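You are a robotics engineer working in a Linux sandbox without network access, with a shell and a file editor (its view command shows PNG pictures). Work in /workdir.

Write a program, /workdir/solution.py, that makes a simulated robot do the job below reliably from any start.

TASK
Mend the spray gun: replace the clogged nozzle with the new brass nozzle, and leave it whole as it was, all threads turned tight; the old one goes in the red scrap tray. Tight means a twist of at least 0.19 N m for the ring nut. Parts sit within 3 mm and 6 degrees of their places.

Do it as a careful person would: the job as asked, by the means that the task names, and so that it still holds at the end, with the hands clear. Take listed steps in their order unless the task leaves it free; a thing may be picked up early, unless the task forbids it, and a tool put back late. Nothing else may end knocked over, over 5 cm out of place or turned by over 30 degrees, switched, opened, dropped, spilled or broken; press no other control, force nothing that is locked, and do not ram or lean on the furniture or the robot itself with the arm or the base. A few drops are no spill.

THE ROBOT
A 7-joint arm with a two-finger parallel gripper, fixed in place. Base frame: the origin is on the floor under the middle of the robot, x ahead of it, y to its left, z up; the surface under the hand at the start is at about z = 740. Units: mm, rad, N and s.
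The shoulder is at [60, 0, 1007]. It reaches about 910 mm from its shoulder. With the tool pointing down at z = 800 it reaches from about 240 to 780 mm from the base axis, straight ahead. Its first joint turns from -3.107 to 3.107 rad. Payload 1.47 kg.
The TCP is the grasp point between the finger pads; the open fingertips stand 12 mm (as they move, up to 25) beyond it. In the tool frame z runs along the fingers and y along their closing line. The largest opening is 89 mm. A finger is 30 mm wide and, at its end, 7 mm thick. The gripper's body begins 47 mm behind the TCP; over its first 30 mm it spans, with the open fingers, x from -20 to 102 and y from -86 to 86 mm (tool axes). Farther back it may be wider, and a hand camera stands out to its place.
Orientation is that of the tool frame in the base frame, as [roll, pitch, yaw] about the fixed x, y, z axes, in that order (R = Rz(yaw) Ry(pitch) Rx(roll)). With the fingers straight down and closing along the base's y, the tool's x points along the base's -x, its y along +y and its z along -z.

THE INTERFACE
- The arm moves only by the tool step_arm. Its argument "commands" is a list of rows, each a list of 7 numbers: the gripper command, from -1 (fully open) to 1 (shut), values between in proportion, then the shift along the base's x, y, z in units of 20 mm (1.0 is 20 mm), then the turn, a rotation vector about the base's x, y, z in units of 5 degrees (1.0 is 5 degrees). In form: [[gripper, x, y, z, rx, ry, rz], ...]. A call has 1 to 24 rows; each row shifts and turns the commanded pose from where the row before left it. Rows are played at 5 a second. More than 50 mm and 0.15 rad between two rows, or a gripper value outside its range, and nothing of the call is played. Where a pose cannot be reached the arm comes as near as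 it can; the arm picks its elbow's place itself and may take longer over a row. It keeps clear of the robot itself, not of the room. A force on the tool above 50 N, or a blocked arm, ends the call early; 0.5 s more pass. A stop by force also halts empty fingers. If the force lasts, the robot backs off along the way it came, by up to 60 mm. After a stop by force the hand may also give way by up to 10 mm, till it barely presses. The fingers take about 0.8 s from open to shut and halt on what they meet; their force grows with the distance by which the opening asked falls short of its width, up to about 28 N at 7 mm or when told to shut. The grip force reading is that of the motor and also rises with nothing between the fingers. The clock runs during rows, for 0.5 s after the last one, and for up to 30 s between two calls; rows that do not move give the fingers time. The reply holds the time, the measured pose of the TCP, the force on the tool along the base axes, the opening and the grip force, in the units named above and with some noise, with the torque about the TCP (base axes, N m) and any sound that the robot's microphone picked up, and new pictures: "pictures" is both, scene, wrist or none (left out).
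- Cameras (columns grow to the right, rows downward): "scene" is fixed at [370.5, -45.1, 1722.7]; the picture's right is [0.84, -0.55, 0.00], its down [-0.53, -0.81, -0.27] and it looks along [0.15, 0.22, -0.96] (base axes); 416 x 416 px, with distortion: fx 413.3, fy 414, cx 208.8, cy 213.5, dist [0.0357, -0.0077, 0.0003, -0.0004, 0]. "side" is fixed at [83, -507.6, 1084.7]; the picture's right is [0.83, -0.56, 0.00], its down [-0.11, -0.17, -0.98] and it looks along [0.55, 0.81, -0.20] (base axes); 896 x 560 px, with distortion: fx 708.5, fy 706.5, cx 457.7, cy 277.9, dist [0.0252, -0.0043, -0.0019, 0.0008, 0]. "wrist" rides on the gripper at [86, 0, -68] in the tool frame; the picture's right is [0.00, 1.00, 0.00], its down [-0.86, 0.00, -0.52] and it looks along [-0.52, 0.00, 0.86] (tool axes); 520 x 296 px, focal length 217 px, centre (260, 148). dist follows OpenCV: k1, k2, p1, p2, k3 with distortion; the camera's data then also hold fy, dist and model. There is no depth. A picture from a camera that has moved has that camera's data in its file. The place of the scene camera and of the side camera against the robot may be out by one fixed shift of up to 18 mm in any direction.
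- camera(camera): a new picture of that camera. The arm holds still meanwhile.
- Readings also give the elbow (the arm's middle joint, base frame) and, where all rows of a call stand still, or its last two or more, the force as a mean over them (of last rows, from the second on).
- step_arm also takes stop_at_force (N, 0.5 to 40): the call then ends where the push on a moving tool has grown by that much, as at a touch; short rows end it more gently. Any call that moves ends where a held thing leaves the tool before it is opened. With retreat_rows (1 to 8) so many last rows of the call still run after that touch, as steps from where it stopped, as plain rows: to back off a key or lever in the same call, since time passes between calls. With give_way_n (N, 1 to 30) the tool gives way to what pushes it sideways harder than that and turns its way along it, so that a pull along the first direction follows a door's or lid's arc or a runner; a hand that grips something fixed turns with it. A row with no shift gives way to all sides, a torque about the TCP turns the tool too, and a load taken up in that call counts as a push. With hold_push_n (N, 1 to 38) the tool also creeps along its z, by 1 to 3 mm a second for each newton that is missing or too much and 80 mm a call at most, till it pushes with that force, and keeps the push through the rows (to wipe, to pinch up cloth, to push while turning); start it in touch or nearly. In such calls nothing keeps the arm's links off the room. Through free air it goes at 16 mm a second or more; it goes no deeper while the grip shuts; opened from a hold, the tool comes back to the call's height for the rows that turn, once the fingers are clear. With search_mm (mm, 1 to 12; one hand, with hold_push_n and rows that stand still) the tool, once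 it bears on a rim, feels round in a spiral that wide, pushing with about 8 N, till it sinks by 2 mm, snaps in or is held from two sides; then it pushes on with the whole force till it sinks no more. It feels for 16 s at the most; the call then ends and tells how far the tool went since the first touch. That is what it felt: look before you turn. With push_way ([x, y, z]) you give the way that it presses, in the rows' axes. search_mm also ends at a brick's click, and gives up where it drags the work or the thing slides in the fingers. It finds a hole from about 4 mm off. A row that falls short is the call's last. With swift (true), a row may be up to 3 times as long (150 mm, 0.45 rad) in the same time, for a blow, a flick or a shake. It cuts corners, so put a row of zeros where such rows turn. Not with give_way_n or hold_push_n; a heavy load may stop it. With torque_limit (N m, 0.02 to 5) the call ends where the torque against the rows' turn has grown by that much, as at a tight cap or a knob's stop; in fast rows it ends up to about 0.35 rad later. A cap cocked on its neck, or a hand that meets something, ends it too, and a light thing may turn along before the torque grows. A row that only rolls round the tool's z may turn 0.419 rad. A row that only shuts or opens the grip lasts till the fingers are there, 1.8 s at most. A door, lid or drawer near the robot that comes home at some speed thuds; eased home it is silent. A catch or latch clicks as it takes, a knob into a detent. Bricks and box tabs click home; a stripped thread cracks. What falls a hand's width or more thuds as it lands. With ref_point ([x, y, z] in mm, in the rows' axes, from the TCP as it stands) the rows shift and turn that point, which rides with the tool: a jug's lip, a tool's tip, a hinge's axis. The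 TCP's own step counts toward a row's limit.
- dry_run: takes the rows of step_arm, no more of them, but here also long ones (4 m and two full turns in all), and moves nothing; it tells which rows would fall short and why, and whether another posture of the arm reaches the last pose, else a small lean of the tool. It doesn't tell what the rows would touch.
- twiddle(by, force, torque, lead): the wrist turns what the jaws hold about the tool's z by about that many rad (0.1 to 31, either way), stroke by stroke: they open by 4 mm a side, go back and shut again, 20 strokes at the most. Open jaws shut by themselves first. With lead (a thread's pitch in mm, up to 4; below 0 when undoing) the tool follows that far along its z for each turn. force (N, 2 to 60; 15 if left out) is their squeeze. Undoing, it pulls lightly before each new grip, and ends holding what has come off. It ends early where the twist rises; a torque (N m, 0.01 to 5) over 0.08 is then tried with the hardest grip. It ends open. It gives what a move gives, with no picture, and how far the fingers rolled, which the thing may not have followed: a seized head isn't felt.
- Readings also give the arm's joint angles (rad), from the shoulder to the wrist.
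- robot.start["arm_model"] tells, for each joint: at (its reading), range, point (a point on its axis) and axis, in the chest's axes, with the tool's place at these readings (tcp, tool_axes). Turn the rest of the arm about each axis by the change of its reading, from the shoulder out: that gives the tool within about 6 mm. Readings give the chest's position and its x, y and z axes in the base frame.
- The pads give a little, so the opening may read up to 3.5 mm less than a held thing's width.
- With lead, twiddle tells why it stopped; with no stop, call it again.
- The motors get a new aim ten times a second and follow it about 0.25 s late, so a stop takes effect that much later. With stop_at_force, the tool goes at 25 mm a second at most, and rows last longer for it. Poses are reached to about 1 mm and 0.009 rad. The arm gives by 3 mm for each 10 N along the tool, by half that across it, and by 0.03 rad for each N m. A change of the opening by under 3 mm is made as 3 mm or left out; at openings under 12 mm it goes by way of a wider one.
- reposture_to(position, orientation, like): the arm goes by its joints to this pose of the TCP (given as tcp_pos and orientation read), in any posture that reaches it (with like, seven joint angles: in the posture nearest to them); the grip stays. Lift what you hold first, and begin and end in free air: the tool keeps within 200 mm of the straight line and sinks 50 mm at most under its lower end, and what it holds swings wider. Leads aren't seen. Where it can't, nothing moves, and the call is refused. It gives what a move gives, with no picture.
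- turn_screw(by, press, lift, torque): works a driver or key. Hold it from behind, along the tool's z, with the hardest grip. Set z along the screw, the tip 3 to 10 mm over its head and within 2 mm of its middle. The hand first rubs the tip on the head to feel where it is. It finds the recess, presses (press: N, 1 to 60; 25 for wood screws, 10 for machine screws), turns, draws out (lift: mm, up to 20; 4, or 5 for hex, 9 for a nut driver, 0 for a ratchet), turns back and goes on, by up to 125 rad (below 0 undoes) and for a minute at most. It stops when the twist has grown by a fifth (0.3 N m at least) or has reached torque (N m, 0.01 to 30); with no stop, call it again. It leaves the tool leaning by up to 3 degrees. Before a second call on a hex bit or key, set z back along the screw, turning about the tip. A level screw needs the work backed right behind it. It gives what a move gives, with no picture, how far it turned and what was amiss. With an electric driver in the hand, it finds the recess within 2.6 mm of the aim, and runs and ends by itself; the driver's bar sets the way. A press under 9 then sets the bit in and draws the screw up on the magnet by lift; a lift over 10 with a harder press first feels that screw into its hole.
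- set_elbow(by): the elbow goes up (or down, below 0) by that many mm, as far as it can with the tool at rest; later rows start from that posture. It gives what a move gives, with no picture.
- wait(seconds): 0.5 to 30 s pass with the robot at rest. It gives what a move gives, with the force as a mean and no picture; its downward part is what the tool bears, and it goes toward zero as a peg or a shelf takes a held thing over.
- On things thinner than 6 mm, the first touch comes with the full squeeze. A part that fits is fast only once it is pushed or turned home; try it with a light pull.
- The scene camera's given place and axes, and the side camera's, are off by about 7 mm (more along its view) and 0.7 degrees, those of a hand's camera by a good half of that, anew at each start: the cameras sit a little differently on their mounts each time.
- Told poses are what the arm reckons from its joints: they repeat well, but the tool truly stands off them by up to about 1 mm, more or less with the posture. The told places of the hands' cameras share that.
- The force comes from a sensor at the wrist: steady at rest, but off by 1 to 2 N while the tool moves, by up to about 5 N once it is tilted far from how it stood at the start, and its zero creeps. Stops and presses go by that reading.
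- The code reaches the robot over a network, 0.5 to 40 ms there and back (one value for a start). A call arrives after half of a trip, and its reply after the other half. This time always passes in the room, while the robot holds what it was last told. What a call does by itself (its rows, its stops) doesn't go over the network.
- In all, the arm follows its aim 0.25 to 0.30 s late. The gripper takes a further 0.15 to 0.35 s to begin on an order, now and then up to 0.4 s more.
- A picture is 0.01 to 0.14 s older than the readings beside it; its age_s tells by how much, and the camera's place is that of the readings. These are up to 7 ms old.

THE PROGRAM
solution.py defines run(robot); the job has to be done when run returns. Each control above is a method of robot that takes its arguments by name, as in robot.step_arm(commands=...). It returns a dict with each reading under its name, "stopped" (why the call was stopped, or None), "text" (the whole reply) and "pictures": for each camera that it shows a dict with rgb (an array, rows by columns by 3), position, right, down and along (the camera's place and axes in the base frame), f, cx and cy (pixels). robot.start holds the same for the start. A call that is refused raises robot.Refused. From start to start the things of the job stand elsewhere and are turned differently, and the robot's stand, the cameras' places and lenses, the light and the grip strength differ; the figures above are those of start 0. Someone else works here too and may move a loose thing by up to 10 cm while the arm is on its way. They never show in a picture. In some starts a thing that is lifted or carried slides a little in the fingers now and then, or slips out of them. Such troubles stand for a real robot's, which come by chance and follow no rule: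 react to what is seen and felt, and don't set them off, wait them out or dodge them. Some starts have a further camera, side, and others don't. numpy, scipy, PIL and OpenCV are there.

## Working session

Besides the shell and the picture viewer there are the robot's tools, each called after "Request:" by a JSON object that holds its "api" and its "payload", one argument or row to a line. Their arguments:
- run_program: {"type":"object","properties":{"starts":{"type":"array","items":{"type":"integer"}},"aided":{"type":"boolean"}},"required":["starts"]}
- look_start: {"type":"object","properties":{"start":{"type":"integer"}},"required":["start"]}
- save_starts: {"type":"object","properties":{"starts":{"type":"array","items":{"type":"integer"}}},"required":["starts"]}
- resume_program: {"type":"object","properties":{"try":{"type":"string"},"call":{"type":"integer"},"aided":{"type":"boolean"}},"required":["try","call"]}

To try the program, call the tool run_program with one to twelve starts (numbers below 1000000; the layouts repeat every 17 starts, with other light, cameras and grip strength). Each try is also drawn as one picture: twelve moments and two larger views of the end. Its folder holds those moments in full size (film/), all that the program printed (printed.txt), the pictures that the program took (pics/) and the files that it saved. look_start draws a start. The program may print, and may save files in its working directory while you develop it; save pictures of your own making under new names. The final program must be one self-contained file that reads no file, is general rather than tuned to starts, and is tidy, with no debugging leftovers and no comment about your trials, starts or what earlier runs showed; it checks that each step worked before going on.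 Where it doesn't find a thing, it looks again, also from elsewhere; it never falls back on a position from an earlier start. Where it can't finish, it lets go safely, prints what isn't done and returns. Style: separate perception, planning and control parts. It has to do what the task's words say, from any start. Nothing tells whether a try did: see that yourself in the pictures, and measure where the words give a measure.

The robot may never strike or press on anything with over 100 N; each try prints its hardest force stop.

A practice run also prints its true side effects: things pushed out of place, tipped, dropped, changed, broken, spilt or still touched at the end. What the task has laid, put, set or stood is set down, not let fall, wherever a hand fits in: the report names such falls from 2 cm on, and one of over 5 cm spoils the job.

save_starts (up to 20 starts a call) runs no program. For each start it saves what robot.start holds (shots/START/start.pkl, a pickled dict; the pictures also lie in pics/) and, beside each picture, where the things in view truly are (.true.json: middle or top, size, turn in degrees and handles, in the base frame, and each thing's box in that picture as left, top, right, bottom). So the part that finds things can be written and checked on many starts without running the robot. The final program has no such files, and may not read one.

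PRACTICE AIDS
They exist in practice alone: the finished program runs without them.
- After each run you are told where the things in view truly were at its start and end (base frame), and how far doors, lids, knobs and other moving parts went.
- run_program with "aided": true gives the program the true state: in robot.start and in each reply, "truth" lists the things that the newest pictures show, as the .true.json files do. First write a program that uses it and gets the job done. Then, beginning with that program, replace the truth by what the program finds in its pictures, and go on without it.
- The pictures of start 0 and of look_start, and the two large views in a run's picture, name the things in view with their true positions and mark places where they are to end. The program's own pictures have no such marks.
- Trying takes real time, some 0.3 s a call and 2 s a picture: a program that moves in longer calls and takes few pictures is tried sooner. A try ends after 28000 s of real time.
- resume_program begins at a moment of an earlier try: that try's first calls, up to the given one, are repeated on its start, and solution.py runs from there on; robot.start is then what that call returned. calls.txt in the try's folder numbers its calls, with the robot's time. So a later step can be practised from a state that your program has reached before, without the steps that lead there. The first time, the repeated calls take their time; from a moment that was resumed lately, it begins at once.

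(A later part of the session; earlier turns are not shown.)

```bash
cd /workdir; cat src/00_head.py src/10_models.py src/11_things.py src/20_view.py
```

```text
"""Mend the spray gun: swap its clogged nozzle for the new brass one.

The head comes apart from the top: ring nut (threaded), air cap (loose), nozzle
(a plain stem in a bore).  All places come from the cameras.  The hand camera is
first calibrated on the bench top; solid models of the parts are then fitted to
its pictures.  Units are mm, rad, N and N m, in the robot's base frame.

Parts of this file: geometry, models, perception, planning, control, the job.
"""
import contextlib
import copy
import dataclasses
import functools
import itertools
import math
from dataclasses import dataclass

import cv2
import numpy as np
from scipy import ndimage, optimize
from scipy.spatial.transform import Rotation

# ============================================================================
# Geometry
# ============================================================================

UP = np.array([0.0, 0.0, 1.0])
SHOULDER = np.array([60.0, 0.0, 1007.0])


class Trouble(Exception):
    """A step can't be finished."""


def wrap(angle, period=2 * math.pi):
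    return (angle + period / 2) % period - period / 2


def unit(vector):
    return vector / np.maximum(np.linalg.norm(vector, axis=-1, keepdims=True), 1e-9)


def heading(angle):
    return np.array([math.cos(angle), math.sin(angle), 0.0])


def bearing(vector):
    return math.atan2(vector[1], vector[0])


def turn(rotvec):
    return cv2.Rodrigues(np.asarray(rotvec, float))[0]


def rotvec_of(matrix):
    return Rotation.from_matrix(matrix).as_rotvec()


def at_height(point, z):
    return np.array([point[0], point[1], z], float)


def flat_distance(a, b):
    return math.hypot(a[0] - b[0], a[1] - b[1])


def azimuth(point):
    return bearing(point - SHOULDER)


def radius_of(points):
    """The distance from the arm's upright axis."""
    return np.linalg.norm(np.asarray(points)[..., :2] - SHOULDER[:2], axis=-1)


@dataclass
class Pose:
    """A frame: its origin p and the matrix R whose columns are its axes."""
    p: np.ndarray
    R: np.ndarray

    @staticmethod
    def upright(p, yaw=0.0):
        return Pose(np.array(p, float), turn(yaw * UP))

    def apply(self, points):
        return np.asarray(points, float) @ self.R.T + self.p

    def undo(self, points):
        return (np.asarray(points, float) - self.p) @ self.R

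    def __mul__(self, other):
        return Pose(self.apply(other.p), self.R @ other.R)

    def inverse(self):
        return Pose(-self.p @ self.R, self.R.T)

    def shifted(self, offset):
        return Pose(self.p + offset, self.R)

    @property
    def yaw(self):
        return bearing(self.R[:, 0])

    @property
    def axis(self):
        return self.R[:, 2]

    @property
    def lean(self):
        """The angle between the frame's z axis and the vertical."""
        return math.acos(np.clip(self.R[2, 2], -1, 1))


def tool_axes(yaw, tilt=0.0):
    """Fingers down and the camera's side towards `yaw`; `tilt` raises the camera's side."""
    return turn(yaw * UP) @ np.diag([1.0, -1.0, -1.0]) @ turn([0.0, tilt, 0.0])


def yaw_and_tilt(axes):
    yaw = math.atan2(axes[0, 1], -axes[1, 1])
    return yaw, math.atan2(axes[:, 2] @ heading(yaw), -axes[2, 2])


# ============================================================================
# Models
# ============================================================================

def circle(radius, z, spacing):
    """Points, tangents and outward directions around the z axis."""
    angles = np.linspace(0, 2 * math.pi, max(12, int(6.3 * radius / spacing)), endpoint=False)
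    out = np.column_stack([np.cos(angles), np.sin(angles), 0 * angles])
    return radius * out + z * UP, np.cross(UP, out), out


class Solid:
    """A simple solid of one colour, within the box low..high of its own frame `place`."""

    def __init__(self, colour, low, high, place):
        self.colour, self.low, self.high = colour, np.array(low, float), np.array(high, float)
        self.place = place or Pose.upright((0, 0, 0))

    def raised(self, by):
        solid = copy.copy(self)
        solid.place = self.place.shifted(by * UP)
        return solid

    def gap(self, points):
        """Signed distance from the solid, near enough, of points in its own frame."""
        beyond = np.maximum(self.low - points, points - self.high)
        return np.linalg.norm(np.maximum(beyond, 0), axis=-1) + np.minimum(beyond.max(-1), 0)

    def hides(self, points, eye, margin):
        """Whether the solid, grown by `margin`, lies between each point and the eye."""
        way = eye - points + 1e-9
        first, second = (self.low - margin - points) / way, (self.high + margin - points) / way
        enter = np.maximum(np.minimum(first, second).max(-1), 0)
        leave = np.minimum(np.maximum(first, second).min(-1), 1)
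        hidden = enter < leave
        shares = enter[hidden, None] + (leave - enter)[hidden, None] * np.linspace(0.02, 0.98, 25)
        along = points[hidden, None] + shares[..., None] * way[hidden, None]
        hidden[hidden] = (self.gap(along) < margin).any(-1)
        return hidden


class Block(Solid):
    def __init__(self, colour, middle, size, pitch=0.0):
        half = np.array(size, float) / 2
        super().__init__(colour, -half, half, Pose(np.array(middle, float), turn([0, pitch, 0])))

    def outline(self, eye, spacing):
        """Rows of point, tangent and outward direction along the outline seen from `eye`."""
        rows = []
        for k, (s, t) in itertools.product(range(3), itertools.product((-1, 1), repeat=2)):
            along, first, second = np.eye(3)[k], s * np.eye(3)[k - 1], t * np.eye(3)[k - 2]
            middle = (first + second) * self.high
            if ((eye - middle) @ first) * ((eye - middle) @ second) < 0:
                count = math.ceil(2 * self.high[k] / spacing)
                for share in (np.arange(count) + 0.5) / count * 2 - 1:
                    rows.append([middle + 0.92 * share * self.high * along, along, first + second])
        return np.array(rows).reshape(-1, 3, 3)


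class Turned(Solid):
    """A solid of revolution: `profile` lists (radius, z) upwards."""

    def __init__(self, colour, profile, place=None):
        self.profile = np.array(profile, float)
        radius = self.profile[:, 0].max()
        super().__init__(colour, (-radius, -radius, profile[0][1]), (radius, radius, profile[-1][1]), place)

    def gap(self, points):
        radius, z = np.hypot(points[..., 0], points[..., 1]), points[..., 2]
        aside = radius - np.interp(z, self.profile[:, 1], self.profile[:, 0])
        beyond = np.maximum(self.low[2] - z, z - self.high[2])
        return np.hypot(np.maximum(aside, 0), np.maximum(beyond, 0)) + np.minimum(np.maximum(aside, beyond), 0)

    def outline(self, eye, spacing):
        """Rows of point, tangent and outward direction along the outline seen from `eye`."""
        steps = np.diff(self.profile, axis=0)
        normals = np.vstack([[0, -1], unit(steps[:, ::-1] * [1, -1]), [0, 1]])
        rows = []
        for (radius, z), below, above in zip(self.profile, normals, normals[1:]):
            if below[0] * above[1] - below[1] * above[0] > 0:
                points, tangents, out = circle(radius, z, spacing)
                faces = [n[0] * out + n[1] * UP for n in (below, above)]
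                rim = ((eye - points) * faces[0]).sum(1) * ((eye - points) * faces[1]).sum(1) < 0
                rows += list(np.stack([points, tangents, faces[0] + faces[1]], 1)[rim])
        for (radius, z), step, (n_out, n_up) in zip(self.profile, steps, normals[1:]):
            cosine = (radius * n_out + (z - eye[2]) * n_up) / (n_out * math.hypot(*eye[:2]) + 1e-9)
            count = round(np.linalg.norm(step) / spacing)
            for side in (-1, 1) if abs(cosine) < 1 else ():
                out = heading(bearing(eye) + side * math.acos(cosine))
                along = step[0] * out + step[1] * UP
                rows += [[radius * out + z * UP + (k + 0.5) / count * along, unit(along), n_out * out + n_up * UP]
                         for k in range(count)]
        return np.array(rows).reshape(-1, 3, 3)


class Rim(Solid):
    """A round edge in a face that looks up, or down with `facing` = -1."""

    def __init__(self, colour, radius, middle, facing=1):
        place = Pose(np.array(middle, float), np.diag([1.0, facing, facing]))
        super().__init__(colour, (0, 0, 0), (0, 0, 0), place)
        self.radius = radius

    def outline(self, eye, spacing):
        return np.stack(circle(self.radius, 0.0, min(spacing, 2.0)), 1) if eye[2] > 0 else np.zeros((0, 3, 3))


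@dataclass(eq=False)
class Model:
    """A thing made of solids; its origin is the middle of its foot."""
    name: str
    solids: list
    spacing: float = 2.0

    def gap(self, pose, points):
        return np.min([s.gap((pose * s.place).undo(points)) for s in self.solids], axis=0)

    def hides(self, pose, points, eye, margin):
        hidden = np.zeros(len(points), bool)
        for solid in self.solids:
            frame = pose * solid.place
            hidden |= solid.hides(frame.undo(points), frame.undo(eye), margin)
        return hidden

    def outline(self, pose, eye):
        """Points, tangents, outward directions and colours of the edges that can be seen from `eye`."""
        parts, colours = [], []
        for solid in self.solids:
            frame = pose * solid.place
            rows = solid.outline(frame.undo(eye), self.spacing) @ frame.R.T
            rows[:, 0] += frame.p
            parts.append(rows)
            colours += [solid.colour] * len(rows)
        rows = np.concatenate(parts)
        seen = ~self.hides(pose, rows[:, 0], eye, -0.3)
        return rows[seen, 0], rows[seen, 1], rows[seen, 2], np.array(colours)[seen]


BENCH_GUESS = 740.0   # the bench's height until it is measured
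HEAD_TOP = 156.0      # the face of the gun's head, above the bench
TRAY_FLOOR = 4.0
PITCH = 3.0           # of the ring nut's right-hand thread

# The gun's origin lies on the bench under the head's axis, and its x axis runs along the handle.
PLATE = Block("green", (40, 0, 8.9), (229, 103, 9.7))
GUN = Model("spray gun", [
    PLATE,
    Turned("plain", [(28.3, 14), (28.3, 40)]),
    Turned("plain", [(17.2, 40), (17.2, 92), (22.6, 104), (22.6, 132), (25, 136), (25, 142), (20.1, 142),
                     (20.1, HEAD_TOP)]),
    Turned("plain", [(19.1, 15), (19.1, 62), (20.9, 62), (20.9, 66)],
           Pose(107.7 * UP, turn([0, -math.pi / 2, 0]))),
    Block("plain", (68.6, 0, 56.1), (115, 21.4, 32.7), pitch=0.192),
    Block("red", (60, 0, 102.9), (92, 16.2, 4.7), pitch=0.22)], spacing=4.0)
BORE = Model("bore", [Rim("black", 8.1, (0, 0, HEAD_TOP))])
AIR_INLET = Model("air inlet", [Block("brass", (140, 0, 42), (40, 20, 20))])

TRAY = Model("scrap tray", [Block("red", (0, 0, 12), (115, 96, 24))], spacing=5.0)
TRAY_SHELL = Model("scrap tray", [Block("red", (0, 0, TRAY_FLOOR / 2), (115, 96, TRAY_FLOOR)),
                                  *(Block("red", (side * 54.5, 0, 12), (6, 96, 24)) for side in (-1, 1)),
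                                  *(Block("red", (0, side * 45, 12), (115, 6, 24)) for side in (-1, 1))])
BOARD = Model("spares board", [Block("plain", (0, 0, 4.3), (110, 80, 8.6)), Block("plain", (0, 0, 11.5), (90, 44, 23)),
                               Rim("black", 8.2, (25, 0, 23)), Rim("black", 8.2, (-25, 0, 23))], spacing=5.0)

NOZZLE_PROFILE = [(7.6, 0), (7.6, 10), (10.8, 11), (10.8, 24), (4.8, 36)]


@dataclass(eq=False)
class Part:
    """A part of the gun's head.  Its origin is the middle of its foot, its z axis points up on the gun."""
    model: Model
    colour: str
    width: float          # across the jaws
    height: float
    seat: float           # the height of its foot above the bench when it sits on the gun
    bare: float           # how much of it stays free below the fingertips
    foot_room: float = 1.5  # the least that does
    entry: float = 0.0    # how far above its seat it comes to rest when it is only set on
    keyed: bool = False   # whether it has to be in line with the gun's handle

    @property
    def name(self):
        return self.model.name

    @property
    def hold(self):
        """The height of the TCP above its foot when it is held upright."""
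        return self.bare + fingertip_reach(self.width)

    def middle(self, pose):
        return pose.apply(self.height / 2 * UP)

    def on_gun(self, gun):
        return gun.shifted(self.seat * UP)

    def lowest(self, pose):
        """The height of its lowest point."""
        rims = np.vstack([self.model.solids[0].profile, [4.0, self.height]])
        return pose.p[2] + (rims[:, 1] * math.cos(pose.lean) - rims[:, 0] * math.sin(pose.lean)).min()

    def resting(self, axes, spot):
        """Its pose with these axes when it rests on `spot`, with its middle straight above that."""
        pose = Pose(spot - self.height / 2 * axes[:, 2], axes)
        return pose.shifted((spot[2] - self.lowest(pose)) * UP)


RING = Part(Model("ring nut", [Turned("black", [(27.4, 0.5), (27.4, 17), (25.6, 17.5), (25.6, 22)]),
                               Rim("plain", 25.7, (0, 0, 22)), Rim("plain", 17.4, (0, 0, 22)),
                               Rim("plain", 21.0, (0, 0, 0.5), facing=-1)], spacing=2.5),
            "black", width=55.5, height=22.0, seat=142.0, bare=2.0, entry=11.5)
CAP = Part(Model("air cap", [Turned("blue", [(19.6, 0), (19.6, 3.7), (16, 3.7), (16, 22), (15.6, 23.6)]),
                             Block("blue", (11.8, 0, 28), (4.8, 8.6, 13)),
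                             Block("blue", (-11.8, 0, 28), (4.8, 8.6, 13)),
                             Rim("plain", 15.7, (0, 0, 23.6)), Rim("plain", 8.1, (0, 0, 23.6))]),
           "blue", width=32.5, height=36.0, seat=HEAD_TOP, bare=7.0, foot_room=5.0, keyed=True)
OLD_NOZZLE = Part(Model("clogged nozzle", [Turned("plain", NOZZLE_PROFILE), Rim("plain", 4.9, (0, 0, 36))], spacing=1.5),
                  "changed", width=22.0, height=36.0, seat=144.0, bare=14.0)
NEW_NOZZLE = Part(Model("brass nozzle", [Turned("brass", NOZZLE_PROFILE), Rim("plain", 4.9, (0, 0, 36)),
                                         Rim("plain", 2.8, (0, 0, 36))], spacing=1.5),
                  "brass", width=22.0, height=36.0, seat=144.0, bare=14.0)


def gun_with(parts):
    """The gun with these parts on its head."""
    shown = [part for part in parts if part in (CAP, RING) or CAP not in parts]
    solids = [solid.raised(part.seat) for part in shown for solid in part.model.solids]
    return Model(GUN.name, GUN.solids + (solids or BORE.solids), GUN.spacing)


def fingertip_reach(width):
    """How far the fingertips stand beyond the TCP at this opening; they swing on 55 mm links."""
    return math.sqrt(55.0 ** 2 - (width / 2 - 9.0) ** 2) - 29.8


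def fingers(width):
    tip = fingertip_reach(width)
    return Model("fingers", [Block("black", (0, side * (width / 2 + thick / 2), tip - back - 20), (30, thick, 40))
                             for side in (-1, 1) for thick, back in ((8, 0), (13, 15), (34, 42))])


# ============================================================================
# Perception
# ============================================================================

class View:
    """A picture with its camera.  `mount` corrects the told place of the hand camera."""

    def __init__(self, picture, tool=None, width=None):
        self.rgb = np.asarray(picture["rgb"], np.float32)[..., :3]
        axes = np.column_stack([picture[k] for k in ("right", "down", "along")]).astype(float)
        self.told = Pose(np.array(picture["position"], float), Rotation.from_matrix(axes).as_matrix())
        self.camera = self.told
        self.focal = np.array([picture["f"], picture.get("fy", picture["f"])], float)
        self.centre = np.array([picture["cx"], picture["cy"]], float) - 0.5
        self.radial = np.array(picture.get("dist", (0.0, 0.0)), float)[:2]
        self.size = np.array(self.rgb.shape[1::-1])
        self.tool, self.width = tool, width
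        self.colours = Colours(self.rgb)

    def remount(self, mount):
        self.camera = self.told * mount
        return self

    def project(self, points):
        local = self.camera.undo(points)
        xy = local[..., :2] / np.maximum(local[..., 2:], 1.0)
        if self.radial.any():
            r2 = np.minimum((xy ** 2).sum(-1, keepdims=True), 2.0)
            xy = xy * (1 + self.radial[0] * r2 + self.radial[1] * r2 ** 2)
        return xy * self.focal + self.centre

    def rays(self, pixels):
        xy = (np.asarray(pixels, float) - self.centre) / self.focal
        r2 = (xy ** 2).sum(-1, keepdims=True)
        xy = xy / (1 + self.radial[0] * r2 + self.radial[1] * r2 ** 2)
        return np.concatenate([xy, np.ones_like(r2)], -1) @ self.camera.R.T

    def on_level(self, pixels, z):
        """Where the pixels' rays meet the level plane at height z."""
        rays = self.rays(pixels)
        return self.camera.p + rays * (z - self.camera.p[2]) / np.minimum(rays[..., 2:], -0.02)

    def clear(self):
        """The pixels that the robot's own fingers don't cover."""
        covered = np.zeros(self.rgb.shape[:2], np.uint8)
        for block in fingers(self.width).solids if self.tool else ():
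            corners = (self.tool * block.place).apply(list(itertools.product(*zip(block.low, block.high))))
            cv2.fillConvexPoly(covered, cv2.convexHull(self.project(corners).astype(np.int32)), 1)
        return ~grown(covered, 3)

    def shows(self, pixels, margin=2):
        return ((pixels >= margin) & (pixels <= self.size - 1 - margin)).all(-1)


def sample(image, pixels):
    """Bilinear values of an image at an array of pixels; zero outside it."""
    flat = np.asarray(pixels, np.float32).reshape(-1, 2)
    count = len(flat)
    rows = np.resize(flat, (count // 1024 + 1, 1024, 2)) if count > 1024 else flat[None]
    values = cv2.remap(image, rows, None, cv2.INTER_LINEAR, borderMode=cv2.BORDER_CONSTANT)
    return values.reshape((-1,) + image.shape[2:])[:count].reshape(pixels.shape[:-1] + image.shape[2:])


def disc(radius):
    return cv2.getStructuringElement(cv2.MORPH_ELLIPSE, (2 * radius + 1, 2 * radius + 1))


def opened(mask, radius):
    return cv2.morphologyEx(mask.astype(np.uint8), cv2.MORPH_OPEN, disc(radius)) > 0


def grown(mask, radius):
    return cv2.dilate(mask.astype(np.uint8), disc(radius)) > 0


def ramp(value, low, high):
    return np.clip((value - low) / (high - low), 0, 1).astype(np.float32)


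class Colours:
    """Soft colour classes (0 to 1) of a picture, relative to the bench's wood in it."""

    def __init__(self, rgb):
        self.log = np.log(cv2.GaussianBlur(rgb, (0, 0), 0.7) + 10)
        red, green, blue = np.moveaxis(self.log, -1, 0)
        warm, yellow, light = red - green, green - blue, self.log.mean(-1)
        likely = (warm > 0.02) & (warm < 0.45) & (yellow > 0.12) & (yellow < 0.65) & (light > 4.2)
        if likely.mean() < 0.02:
            likely = np.ones_like(likely)
        warm, yellow, light = (c - np.median(c[likely]) for c in (warm, yellow, light))
        self.green = ramp(warm, -0.25, -0.40) * ramp(yellow, -0.42, -0.32)
        self.blue = ramp(yellow, -0.48, -0.64) * ramp(warm, -0.25, -0.42)
        self.red = ramp(warm, 0.28, 0.48) * ramp(yellow, 0.05, -0.10)
        self.brass = ramp(yellow, 0.14, 0.36) * ramp(warm, -0.22, -0.12)
        self.black = ramp(light, -0.85, -1.25) * (1 - self.blue) * (1 - self.brass) * (1 - self.red)
        self.beige = ramp(np.abs(warm), 0.26, 0.16) * ramp(np.abs(yellow), 0.32, 0.22)
        self.changed = np.zeros_like(light)
        self.wood = (ramp(np.abs(warm), 0.22, 0.14) * ramp(yellow, -0.24, -0.16)
                     * ramp(yellow, 0.32, 0.22) * ramp(light, -1.0, -0.75))


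def mark_changes(view, earlier, level):
    """Marks the small things in a view that an earlier one from the same place doesn't show."""
    pixels = np.dstack(np.meshgrid(np.arange(view.size[0]), np.arange(view.size[1])))
    difference = view.colours.log - sample(earlier.colours.log, earlier.project(view.on_level(pixels, level)))
    difference = cv2.GaussianBlur(difference, (0, 0), 1.2) - cv2.GaussianBlur(difference, (0, 0), 15)
    size = cv2.GaussianBlur(np.abs(difference).max(-1), (0, 0), 2.0)
    view.colours.changed = ramp(size, 0.05, 0.16) * earlier.clear
    return view
```

```bash
cd /workdir; cat src/21_calib.py src/22_fit.py src/23_find.py
```

```text
class Chart:
    """A square grid on a level plane, on which pictures are laid out flat."""

    def __init__(self, centre, span, cell):
        self.cell, self.count = cell, int(span / cell)
        self.corner = np.array(centre[:2], float) - span / 2
        steps = np.arange(self.count) * cell
        self.xy = np.stack(np.meshgrid(self.corner[0] + steps, self.corner[1] + steps), -1)

    def points(self, cells, z):
        xy = self.corner + np.asarray(cells, float) * self.cell
        return np.concatenate([xy, np.full(xy.shape[:-1] + (1,), z)], -1)

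    def cells(self, points):
        return (np.asarray(points, float)[..., :2] - self.corner) / self.cell

    def depth(self, mask):
        """How far each cell lies inside a mask; below zero outside it."""
        mask = np.pad(mask, 1)
        depth = ndimage.distance_transform_edt(mask) - ndimage.distance_transform_edt(~mask)
        return (depth[1:-1, 1:-1] * self.cell).astype(np.float32)

    def value(self, layer, points):
        return sample(layer, np.clip(self.cells(points), 0, self.count - 1))

    def lay_out(self, view, images, z):
        pixels = view.project(np.dstack([self.xy, np.full(self.xy.shape[:2], z)])).astype(np.float32)
        return [cv2.remap(np.asarray(image, np.float32), pixels, None, cv2.INTER_LINEAR) for image in images]


def bench_mask(view):
    """Pixels of bare wood, with the paint spots on it."""
    return ~opened(view.colours.wood < 0.5, 4) & ~opened(view.colours.black > 0.5, 2)


def grain_matches(views, chart, level, reach):
    """Spots of the bench top seen twice: rows of view, view, pixel, pixel."""
    half, flats = 13, []
    for view in views:
        grain, bench = chart.lay_out(view, [view.colours.log[..., 1:].mean(-1), bench_mask(view)], level)
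        grain = cv2.GaussianBlur(grain, (0, 0), 0.8) - cv2.GaussianBlur(grain, (0, 0), 5)
        near = np.linalg.norm(chart.xy - view.camera.p[:2], axis=-1) < 1.3 * (view.camera.p[2] - level)
        usable = cv2.erode(((bench > 0.9) & near).astype(np.uint8), np.ones((2 * half + 5,) * 2, np.uint8))
        usable = np.pad(usable[40:-40, 40:-40], 40)
        spots = cv2.goodFeaturesToTrack(grain, 250, 0.005, 14, mask=usable, blockSize=9)
        flats.append((grain, usable, [] if spots is None else spots.reshape(-1, 2).astype(int)))
    rows = []
    for i, j in itertools.permutations(range(len(views)), 2):
        for x, y in [spot for spot in flats[i][2] if flats[j][1][spot[1], spot[0]]][:40]:
            patch = flats[i][0][y - half:y + half + 1, x - half:x + half + 1]
            area = flats[j][0][y - half - reach:y + half + reach + 1, x - half - reach:x + half + reach + 1]
            likeness = cv2.matchTemplate(area, patch, cv2.TM_CCOEFF_NORMED)
            _, best, _, (u, v) = cv2.minMaxLoc(likeness)
            if best < 0.75 or min(u, v) == 0 or max(u, v) == 2 * reach:
                continue
            peak = likeness[v - 1:v + 2, u - 1:u + 2]
            slope = np.array([peak[1, 2] - peak[1, 0], peak[2, 1] - peak[0, 1]]) / 2
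            mixed = (peak[2, 2] + peak[0, 0] - peak[0, 2] - peak[2, 0]) / 4
            curve = np.array([[peak[1, 2] + peak[1, 0] - 2 * best, mixed],
                              [mixed, peak[2, 1] + peak[0, 1] - 2 * best]])
            if np.linalg.eigvalsh(curve)[1] > -0.02:
                continue
            found = np.array([x + u - reach, y + v - reach]) - np.linalg.solve(curve, slope)
            rows.append([i, j, *views[i].project(chart.points([x, y], level)),
                         *views[j].project(chart.points(found, level))])
    return np.array(rows).reshape(-1, 6)


def calibrate(views, centre, level):
    """The hand camera's mount and the bench's height that make all pictures agree on the bench top.

    Also returns points that were found to lie on the bench.
    """
    chart = Chart(centre, 1200, 1.25)
    spread = np.array([5.0, 5.0, 5.0, 0.01, 0.01, 0.01, 15.0])
    state = np.zeros(7)

    def apply(x):
        mount = Pose(x[:3], turn(x[3:6]))
        for view in views:
            view.remount(mount)
        return mount, level + x[6]

    def both_ends(x, rows):
        z = apply(x)[1]
        ends = np.zeros((2, len(rows), 3))
        for k, view in enumerate(views):
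            for side in (0, 1):
                mine = rows[:, side] == k
                ends[side, mine] = view.on_level(rows[mine, 2 + 2 * side:4 + 2 * side], z)
        return ends

    def misfit(x, rows):
        first, second = both_ends(x, rows)
        return np.concatenate([(first - second)[:, :2].ravel(), 0.3 * x / spread])

    for reach, softness in ((20, 2.0), (5, 0.5)):
        rows = grain_matches(views, chart, apply(state)[1], reach)
        if len(rows) < 40:
            raise Trouble("too little of the bench top is in view")
        state = optimize.least_squares(misfit, state, args=(rows,), x_scale=spread,
                                       loss="cauchy", f_scale=softness).x
    first, second = both_ends(state, rows)
    agree = np.linalg.norm(first - second, axis=1) < 1.2
    if agree.sum() < 40 or agree.mean() < 0.5:
        raise Trouble("the pictures of the bench top don't agree")
    return *apply(state), first[agree]


class Bench:
    """The bench top: its height, the part of it that has been seen, and the bare wood on that."""

    def __init__(self):
        self.level = BENCH_GUESS
        self.chart = Chart(SHOULDER + (330, 0, 0), 1600, 5.0)
        self.proven = np.zeros((0, 3))
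        self.top = self.wood = np.zeros((self.chart.count,) * 2, bool)
        self.top_depth = None

    def extend(self, views, points):
        """Takes in more pictures, and points that lie on the bench."""
        self.proven = np.vstack([self.proven, points])
        hull = cv2.convexHull(self.chart.cells(self.proven).round().astype(np.int32))
        self.top = cv2.fillConvexPoly(np.zeros(self.top.shape, np.uint8), hull, 1) > 0
        self.top_depth = self.chart.depth(self.top)
        layers = np.array([self.chart.lay_out(view, [bench_mask(view) & view.clear, view.clear], self.level)
                           for view in views]).sum(0)
        self.wood = self.wood | (layers[0] > 0.55 * np.maximum(layers[1], 1))

    def inside(self, points):
        return self.chart.value(self.top_depth, points)

    def keep(self, places, margin):
        """The places that are on the bench or within `margin` of it, brought down to its level."""
        return [Pose(at_height(place.p, self.level), place.R) for place in places if self.inside(place.p) > -margin]


class EdgeEvidence:
    """For the outline points of a posed model in one view: how much edge there is at each offset."""

    def __init__(self, model, pose, view, screens, reach):
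        eye = view.camera.p
        points, tangents, outward, colours = model.outline(pose, eye)
        self.total = len(points)
        seen = view.shows(view.project(points))
        if view.tool is not None:
            screens = [*screens, (fingers(view.width), view.tool)]
        for other, place in screens:
            seen &= ~other.hides(place, points, eye, 1.0)
        self.view, self.points, colours = view, points[seen], colours[seen]
        self.pixels = view.project(self.points)
        side = unit(np.cross(tangents[seen], eye - self.points))
        side *= np.sign((side * outward[seen]).sum(1, keepdims=True))
        self.normals = unit(view.project(self.points + side) - self.pixels)
        offsets = np.arange(-reach - 3, reach + 3.1, 0.5)
        line = self.pixels[:, None] + offsets[:, None] * self.normals[:, None]
        self.offsets = offsets[6:-6]
        self.strength = np.zeros((len(line), len(self.offsets)))
        if len(line):
            self.strength = self.steps(line) * self.colour_gate(line, colours) * view.shows(line[:, 6:-6], 1)

    def steps(self, line):
        """Changes along the lines, with colour counting more than brightness."""
        rgb = ndimage.gaussian_filter1d(sample(self.view.rgb, line), 1.2, axis=1)
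        change = (rgb[:, 7:-5] - rgb[:, 5:-7]) / (ndimage.uniform_filter1d(rgb, 12, axis=1)[:, 6:-6] + 20)
        grey = change.mean(-1, keepdims=True)
        power = grey[..., 0] ** 2 + 3 * ((change - grey) ** 2).sum(-1)
        crest = power / (ndimage.maximum_filter1d(power, 9, axis=1) + 1e-9)
        return power / (power + 0.07 ** 2) * crest ** 2

    def colour_gate(self, line, colours):
        """High where a solid's colour lies inside the offset and not outside it."""
        gate = np.full((len(line), len(self.offsets)), 0.5)
        for colour in set(colours) - {"plain"}:
            mine = colours == colour
            share = sample(getattr(self.view.colours, colour), line[mine])
            inside = np.maximum(share[:, :-12], share[:, 3:-9])
            outside = np.minimum(share[:, 12:], share[:, 9:-3])
            gate[mine] = 0.08 + 0.92 * np.clip(1.5 * (inside - outside), 0, 1)
        return gate

    def shift(self, moved_points):
        return ((self.view.project(moved_points) - self.pixels) * self.normals).sum(-1)

    def pull(self, at, blur):
        """The offsets that the edges near `at` draw the points to, and the trust in them."""
        weights = self.strength * np.exp(-0.5 * ((self.offsets - at[:, None]) / blur) ** 2)
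        mass = weights.sum(1) + 1e-9
        return (weights * self.offsets).sum(1) / mass, mass / (mass + 1.0)

    def support(self):
        return self.strength[:, np.abs(self.offsets) <= 0.5].max(1) if len(self.points) else np.zeros(0)


@dataclass
class Fit:
    pose: Pose
    support: float   # how well the outline in view lies on edges of the right colour, 0 to 1
    seen: float      # the share of the outline that is in view


def freedom(shift=(0, 0, 0), swing=(0, 0, 0), axes=np.eye(3)):
    """The ways in which a pose may be off: one row of shift and rotation vector for each spread given."""
    ways = np.kron(np.eye(2), axes.T) * np.array([*shift, *swing], float)[:, None]
    return ways[ways.any(1)]


def fit_model(model, start, views, ways, reach=10, screens=(), pivot=18.0):
    """Moves a model from `start`, in the given ways, till its outline lies on the edges in the views."""
    centre = start.apply(pivot * UP)

    def posed(amounts):
        twist = amounts @ ways
        rotation = turn(twist[3:])
        return Pose(centre + twist[:3] + rotation @ (start.p - centre), rotation @ start.R)

    amounts = np.zeros(len(ways))
    for span in (reach, max(reach / 2, 4), 3, 3):
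        pose = posed(amounts)
        evidence = [EdgeEvidence(model, pose, view, screens, math.ceil(span)) for view in views]
        evidence = [e for e in evidence if len(e.points)]
        if not evidence:
            return Fit(start, 0.0, 0.0)
        nudges = [posed(amounts + 0.01 * way) * pose.inverse() for way in np.eye(len(ways))]
        slopes = [np.column_stack([e.shift(nudge.apply(e.points)) / 0.01 for nudge in nudges]) for e in evidence]
        step = np.zeros(len(ways))
        for blur in np.geomspace(span / 2, max(span / 6, 0.8), 10):
            matrix, vector = np.eye(len(ways)), -amounts
            for e, slope in zip(evidence, slopes):
                target, trust = e.pull(slope @ step, blur)
                weighted = slope.T * trust / blur
                matrix, vector = matrix + weighted @ slope, vector + weighted @ target
            step = np.linalg.solve(matrix, vector)
        amounts = amounts + step
    return rate(model, posed(amounts), views, screens)


def rate(model, pose, views, screens=()):
    evidence = [EdgeEvidence(model, pose, view, screens, 3) for view in views]
    support = np.concatenate([e.support() for e in evidence])
    return Fit(pose, support.sum() / (len(support) + 5), len(support) / max(sum(e.total for e in evidence), 1))


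SLIDING = freedom(shift=(8, 8, 0), swing=(0, 0, 0.1))


def colour_map(views, chart, colour, z):
    """For each cell of the level z, the share of the views that see this colour there."""
    layers = np.array([chart.lay_out(view, [getattr(view.colours, colour) * view.clear, view.clear], z)
                       for view in views])
    return layers[:, 0].sum(0) / np.maximum(layers[:, 1].sum(0), 1)


def likely_places(views, colour, z, footprint, size, turns=1, least=0.3):
    """Poses on the level z, best first, where a footprint is filled with a colour and its surroundings are not."""
    cell = 5.0 if size > 100 else 3.0
    chart = Chart(SHOULDER + (330, 0, 0), 1600, cell)
    seen = colour_map(views, chart, colour, z)
    steps = np.arange(-(size / 2 + 30) // cell, (size / 2 + 30) // cell + 1.5) * cell
    x, y = np.meshgrid(steps - steps.mean(), steps - steps.mean())
    yaws, scores = np.arange(turns) * math.pi / turns, []
    for yaw in yaws:
        inside = footprint(x * math.cos(yaw) + y * math.sin(yaw), y * math.cos(yaw) - x * math.sin(yaw))
        around = grown(inside, round(24 / cell)) & ~grown(inside, round(11 / cell))
        scores.append(cv2.filter2D(seen, -1, inside / inside.sum() - around / around.sum()))
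    best = np.max(scores, axis=0) * (radius_of(chart.xy) > 200) * (radius_of(chart.xy) < 830)
    rows, columns = np.nonzero((best > least) & (best == ndimage.maximum_filter(best, round(size / cell))))
    return [Pose.upright(chart.points((column, row), z), yaws[np.argmax([score[row, column] for score in scores])])
            for row, column in sorted(zip(rows, columns), key=lambda place: -best[place])]


def rectangle(block):
    return lambda x, y: (abs(x) < block.high[0]) & (abs(y) < block.high[1])


def best_fit(model, starts, views, ways, least, **options):
    """The best of the fits from several starting poses, or None if even that is poor."""
    fits = [fit_model(model, start, views, ways, **options) for start in starts]
    return max((fit for fit in fits if fit.support >= least), key=lambda fit: fit.support, default=None)


def find_gun(views, level, least=0.3):
    places = likely_places(views, "green", level + 12, rectangle(PLATE), 250, turns=24, least=0.2)
    starts = [Pose.upright(at_height(place.p - PLATE.place.p[0] * heading(place.yaw + half), level), place.yaw + half)
              for place in places[:3] for half in (0, math.pi)]
    return best_fit(GUN, starts, views, SLIDING, least)


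def find_tray(views, bench):
    places = likely_places(views, "red", bench.level + 14, rectangle(TRAY.solids[0]), 150, turns=18)
    return best_fit(TRAY, bench.keep(places, 100)[:3], views, SLIDING, 0.35)


def find_board(views, bench):
    """The spares board has the bench's colour, so it is found by its two holes."""
    places = likely_places(views, "black", bench.level + 23, lambda x, y: np.hypot(abs(x) - 25, y) < 7, 66, turns=24)
    return best_fit(BOARD, bench.keep(places, 60)[:6], views, SLIDING, 0.38, reach=6)


def scrap_area(view, tray):
    """How much of the red tray's inside, in square mm, has the old nozzle's colour."""
    x, y = np.meshgrid(np.arange(-46, 47), np.arange(-36, 37))
    pixels = view.project(tray.apply(np.dstack([x, y, np.full(x.shape, 15)])))
    return sample(view.colours.beige * view.clear, pixels).sum()


def part_spots(part, views, bench):
    """Spots on the bench, likeliest first, where there is something of a part's colour and size."""
    radius = 0.42 * part.width
    places = likely_places(views, part.colour, bench.level + 14, lambda x, y: np.hypot(x, y) < radius, 2.4 * radius)
    return sorted((place.p for place in bench.keep(places, 70)), key=lambda spot: bench.inside(spot) < 0)


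def resting_axes(part):
    """The ways in which a part may come to rest: on its foot, upside down, and on its side."""
    eighths = np.arange(8) * math.pi / 4
    spins = [turn(angle * UP) for angle in (eighths[:4] if part.keyed else [0.0])]
    ends = [np.eye(3)] + ([turn([0, math.pi, 0])] if part in (RING, CAP) else [])
    side = turn([0, math.radians(101 if part is CAP else 90), 0])
    return [axes @ spin for axes in ends + [turn(yaw * UP) @ side for yaw in eighths] for spin in spins]


def find_part(part, spots, views, screens):
    """Fits a loose part near the spots."""
    starts = [part.resting(axes, spot) for spot in spots for axes in resting_axes(part)]
    ways = freedom(shift=(6, 6, 4), swing=(0.04, 0.04, 0.3))
    least = 0.2 if part is OLD_NOZZLE else 0.3
    return best_fit(part.model, starts, views, ways, least, screens=screens, pivot=part.height / 2)


def find_on_head(part, gun, views, screens):
    """Fits a part that stands on the gun's head, on its seat or above it."""
    seat = part.on_gun(gun)
    yaws = seat.yaw + (np.arange(6) * math.pi / 6 if part.keyed else np.zeros(1))
    starts = [Pose.upright(seat.p + higher * UP, yaw) for higher in (0, 12, 24) for yaw in yaws]
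    ways = freedom(shift=(3, 3, 4), swing=(0.03, 0.03, 0.2 if part.keyed else 0))
    return best_fit(part.model, starts, views, ways, 0.3, screens=screens, pivot=part.height / 2)


def find_in_jaws(part, in_hand, view):
    """Fits an upright part in the jaws, down which it may have slid."""
    starts = [(view.tool * in_hand).shifted(-lower * UP) for lower in (0, 4, 8, 12)]
    ways = freedom(shift=(0.5, 0.7, 2), swing=(0, 0, 0.05 if part.keyed else 0), axes=view.tool.R)
    return best_fit(part.model, starts, [view], ways, 0.2, reach=6, pivot=part.height / 2)
```

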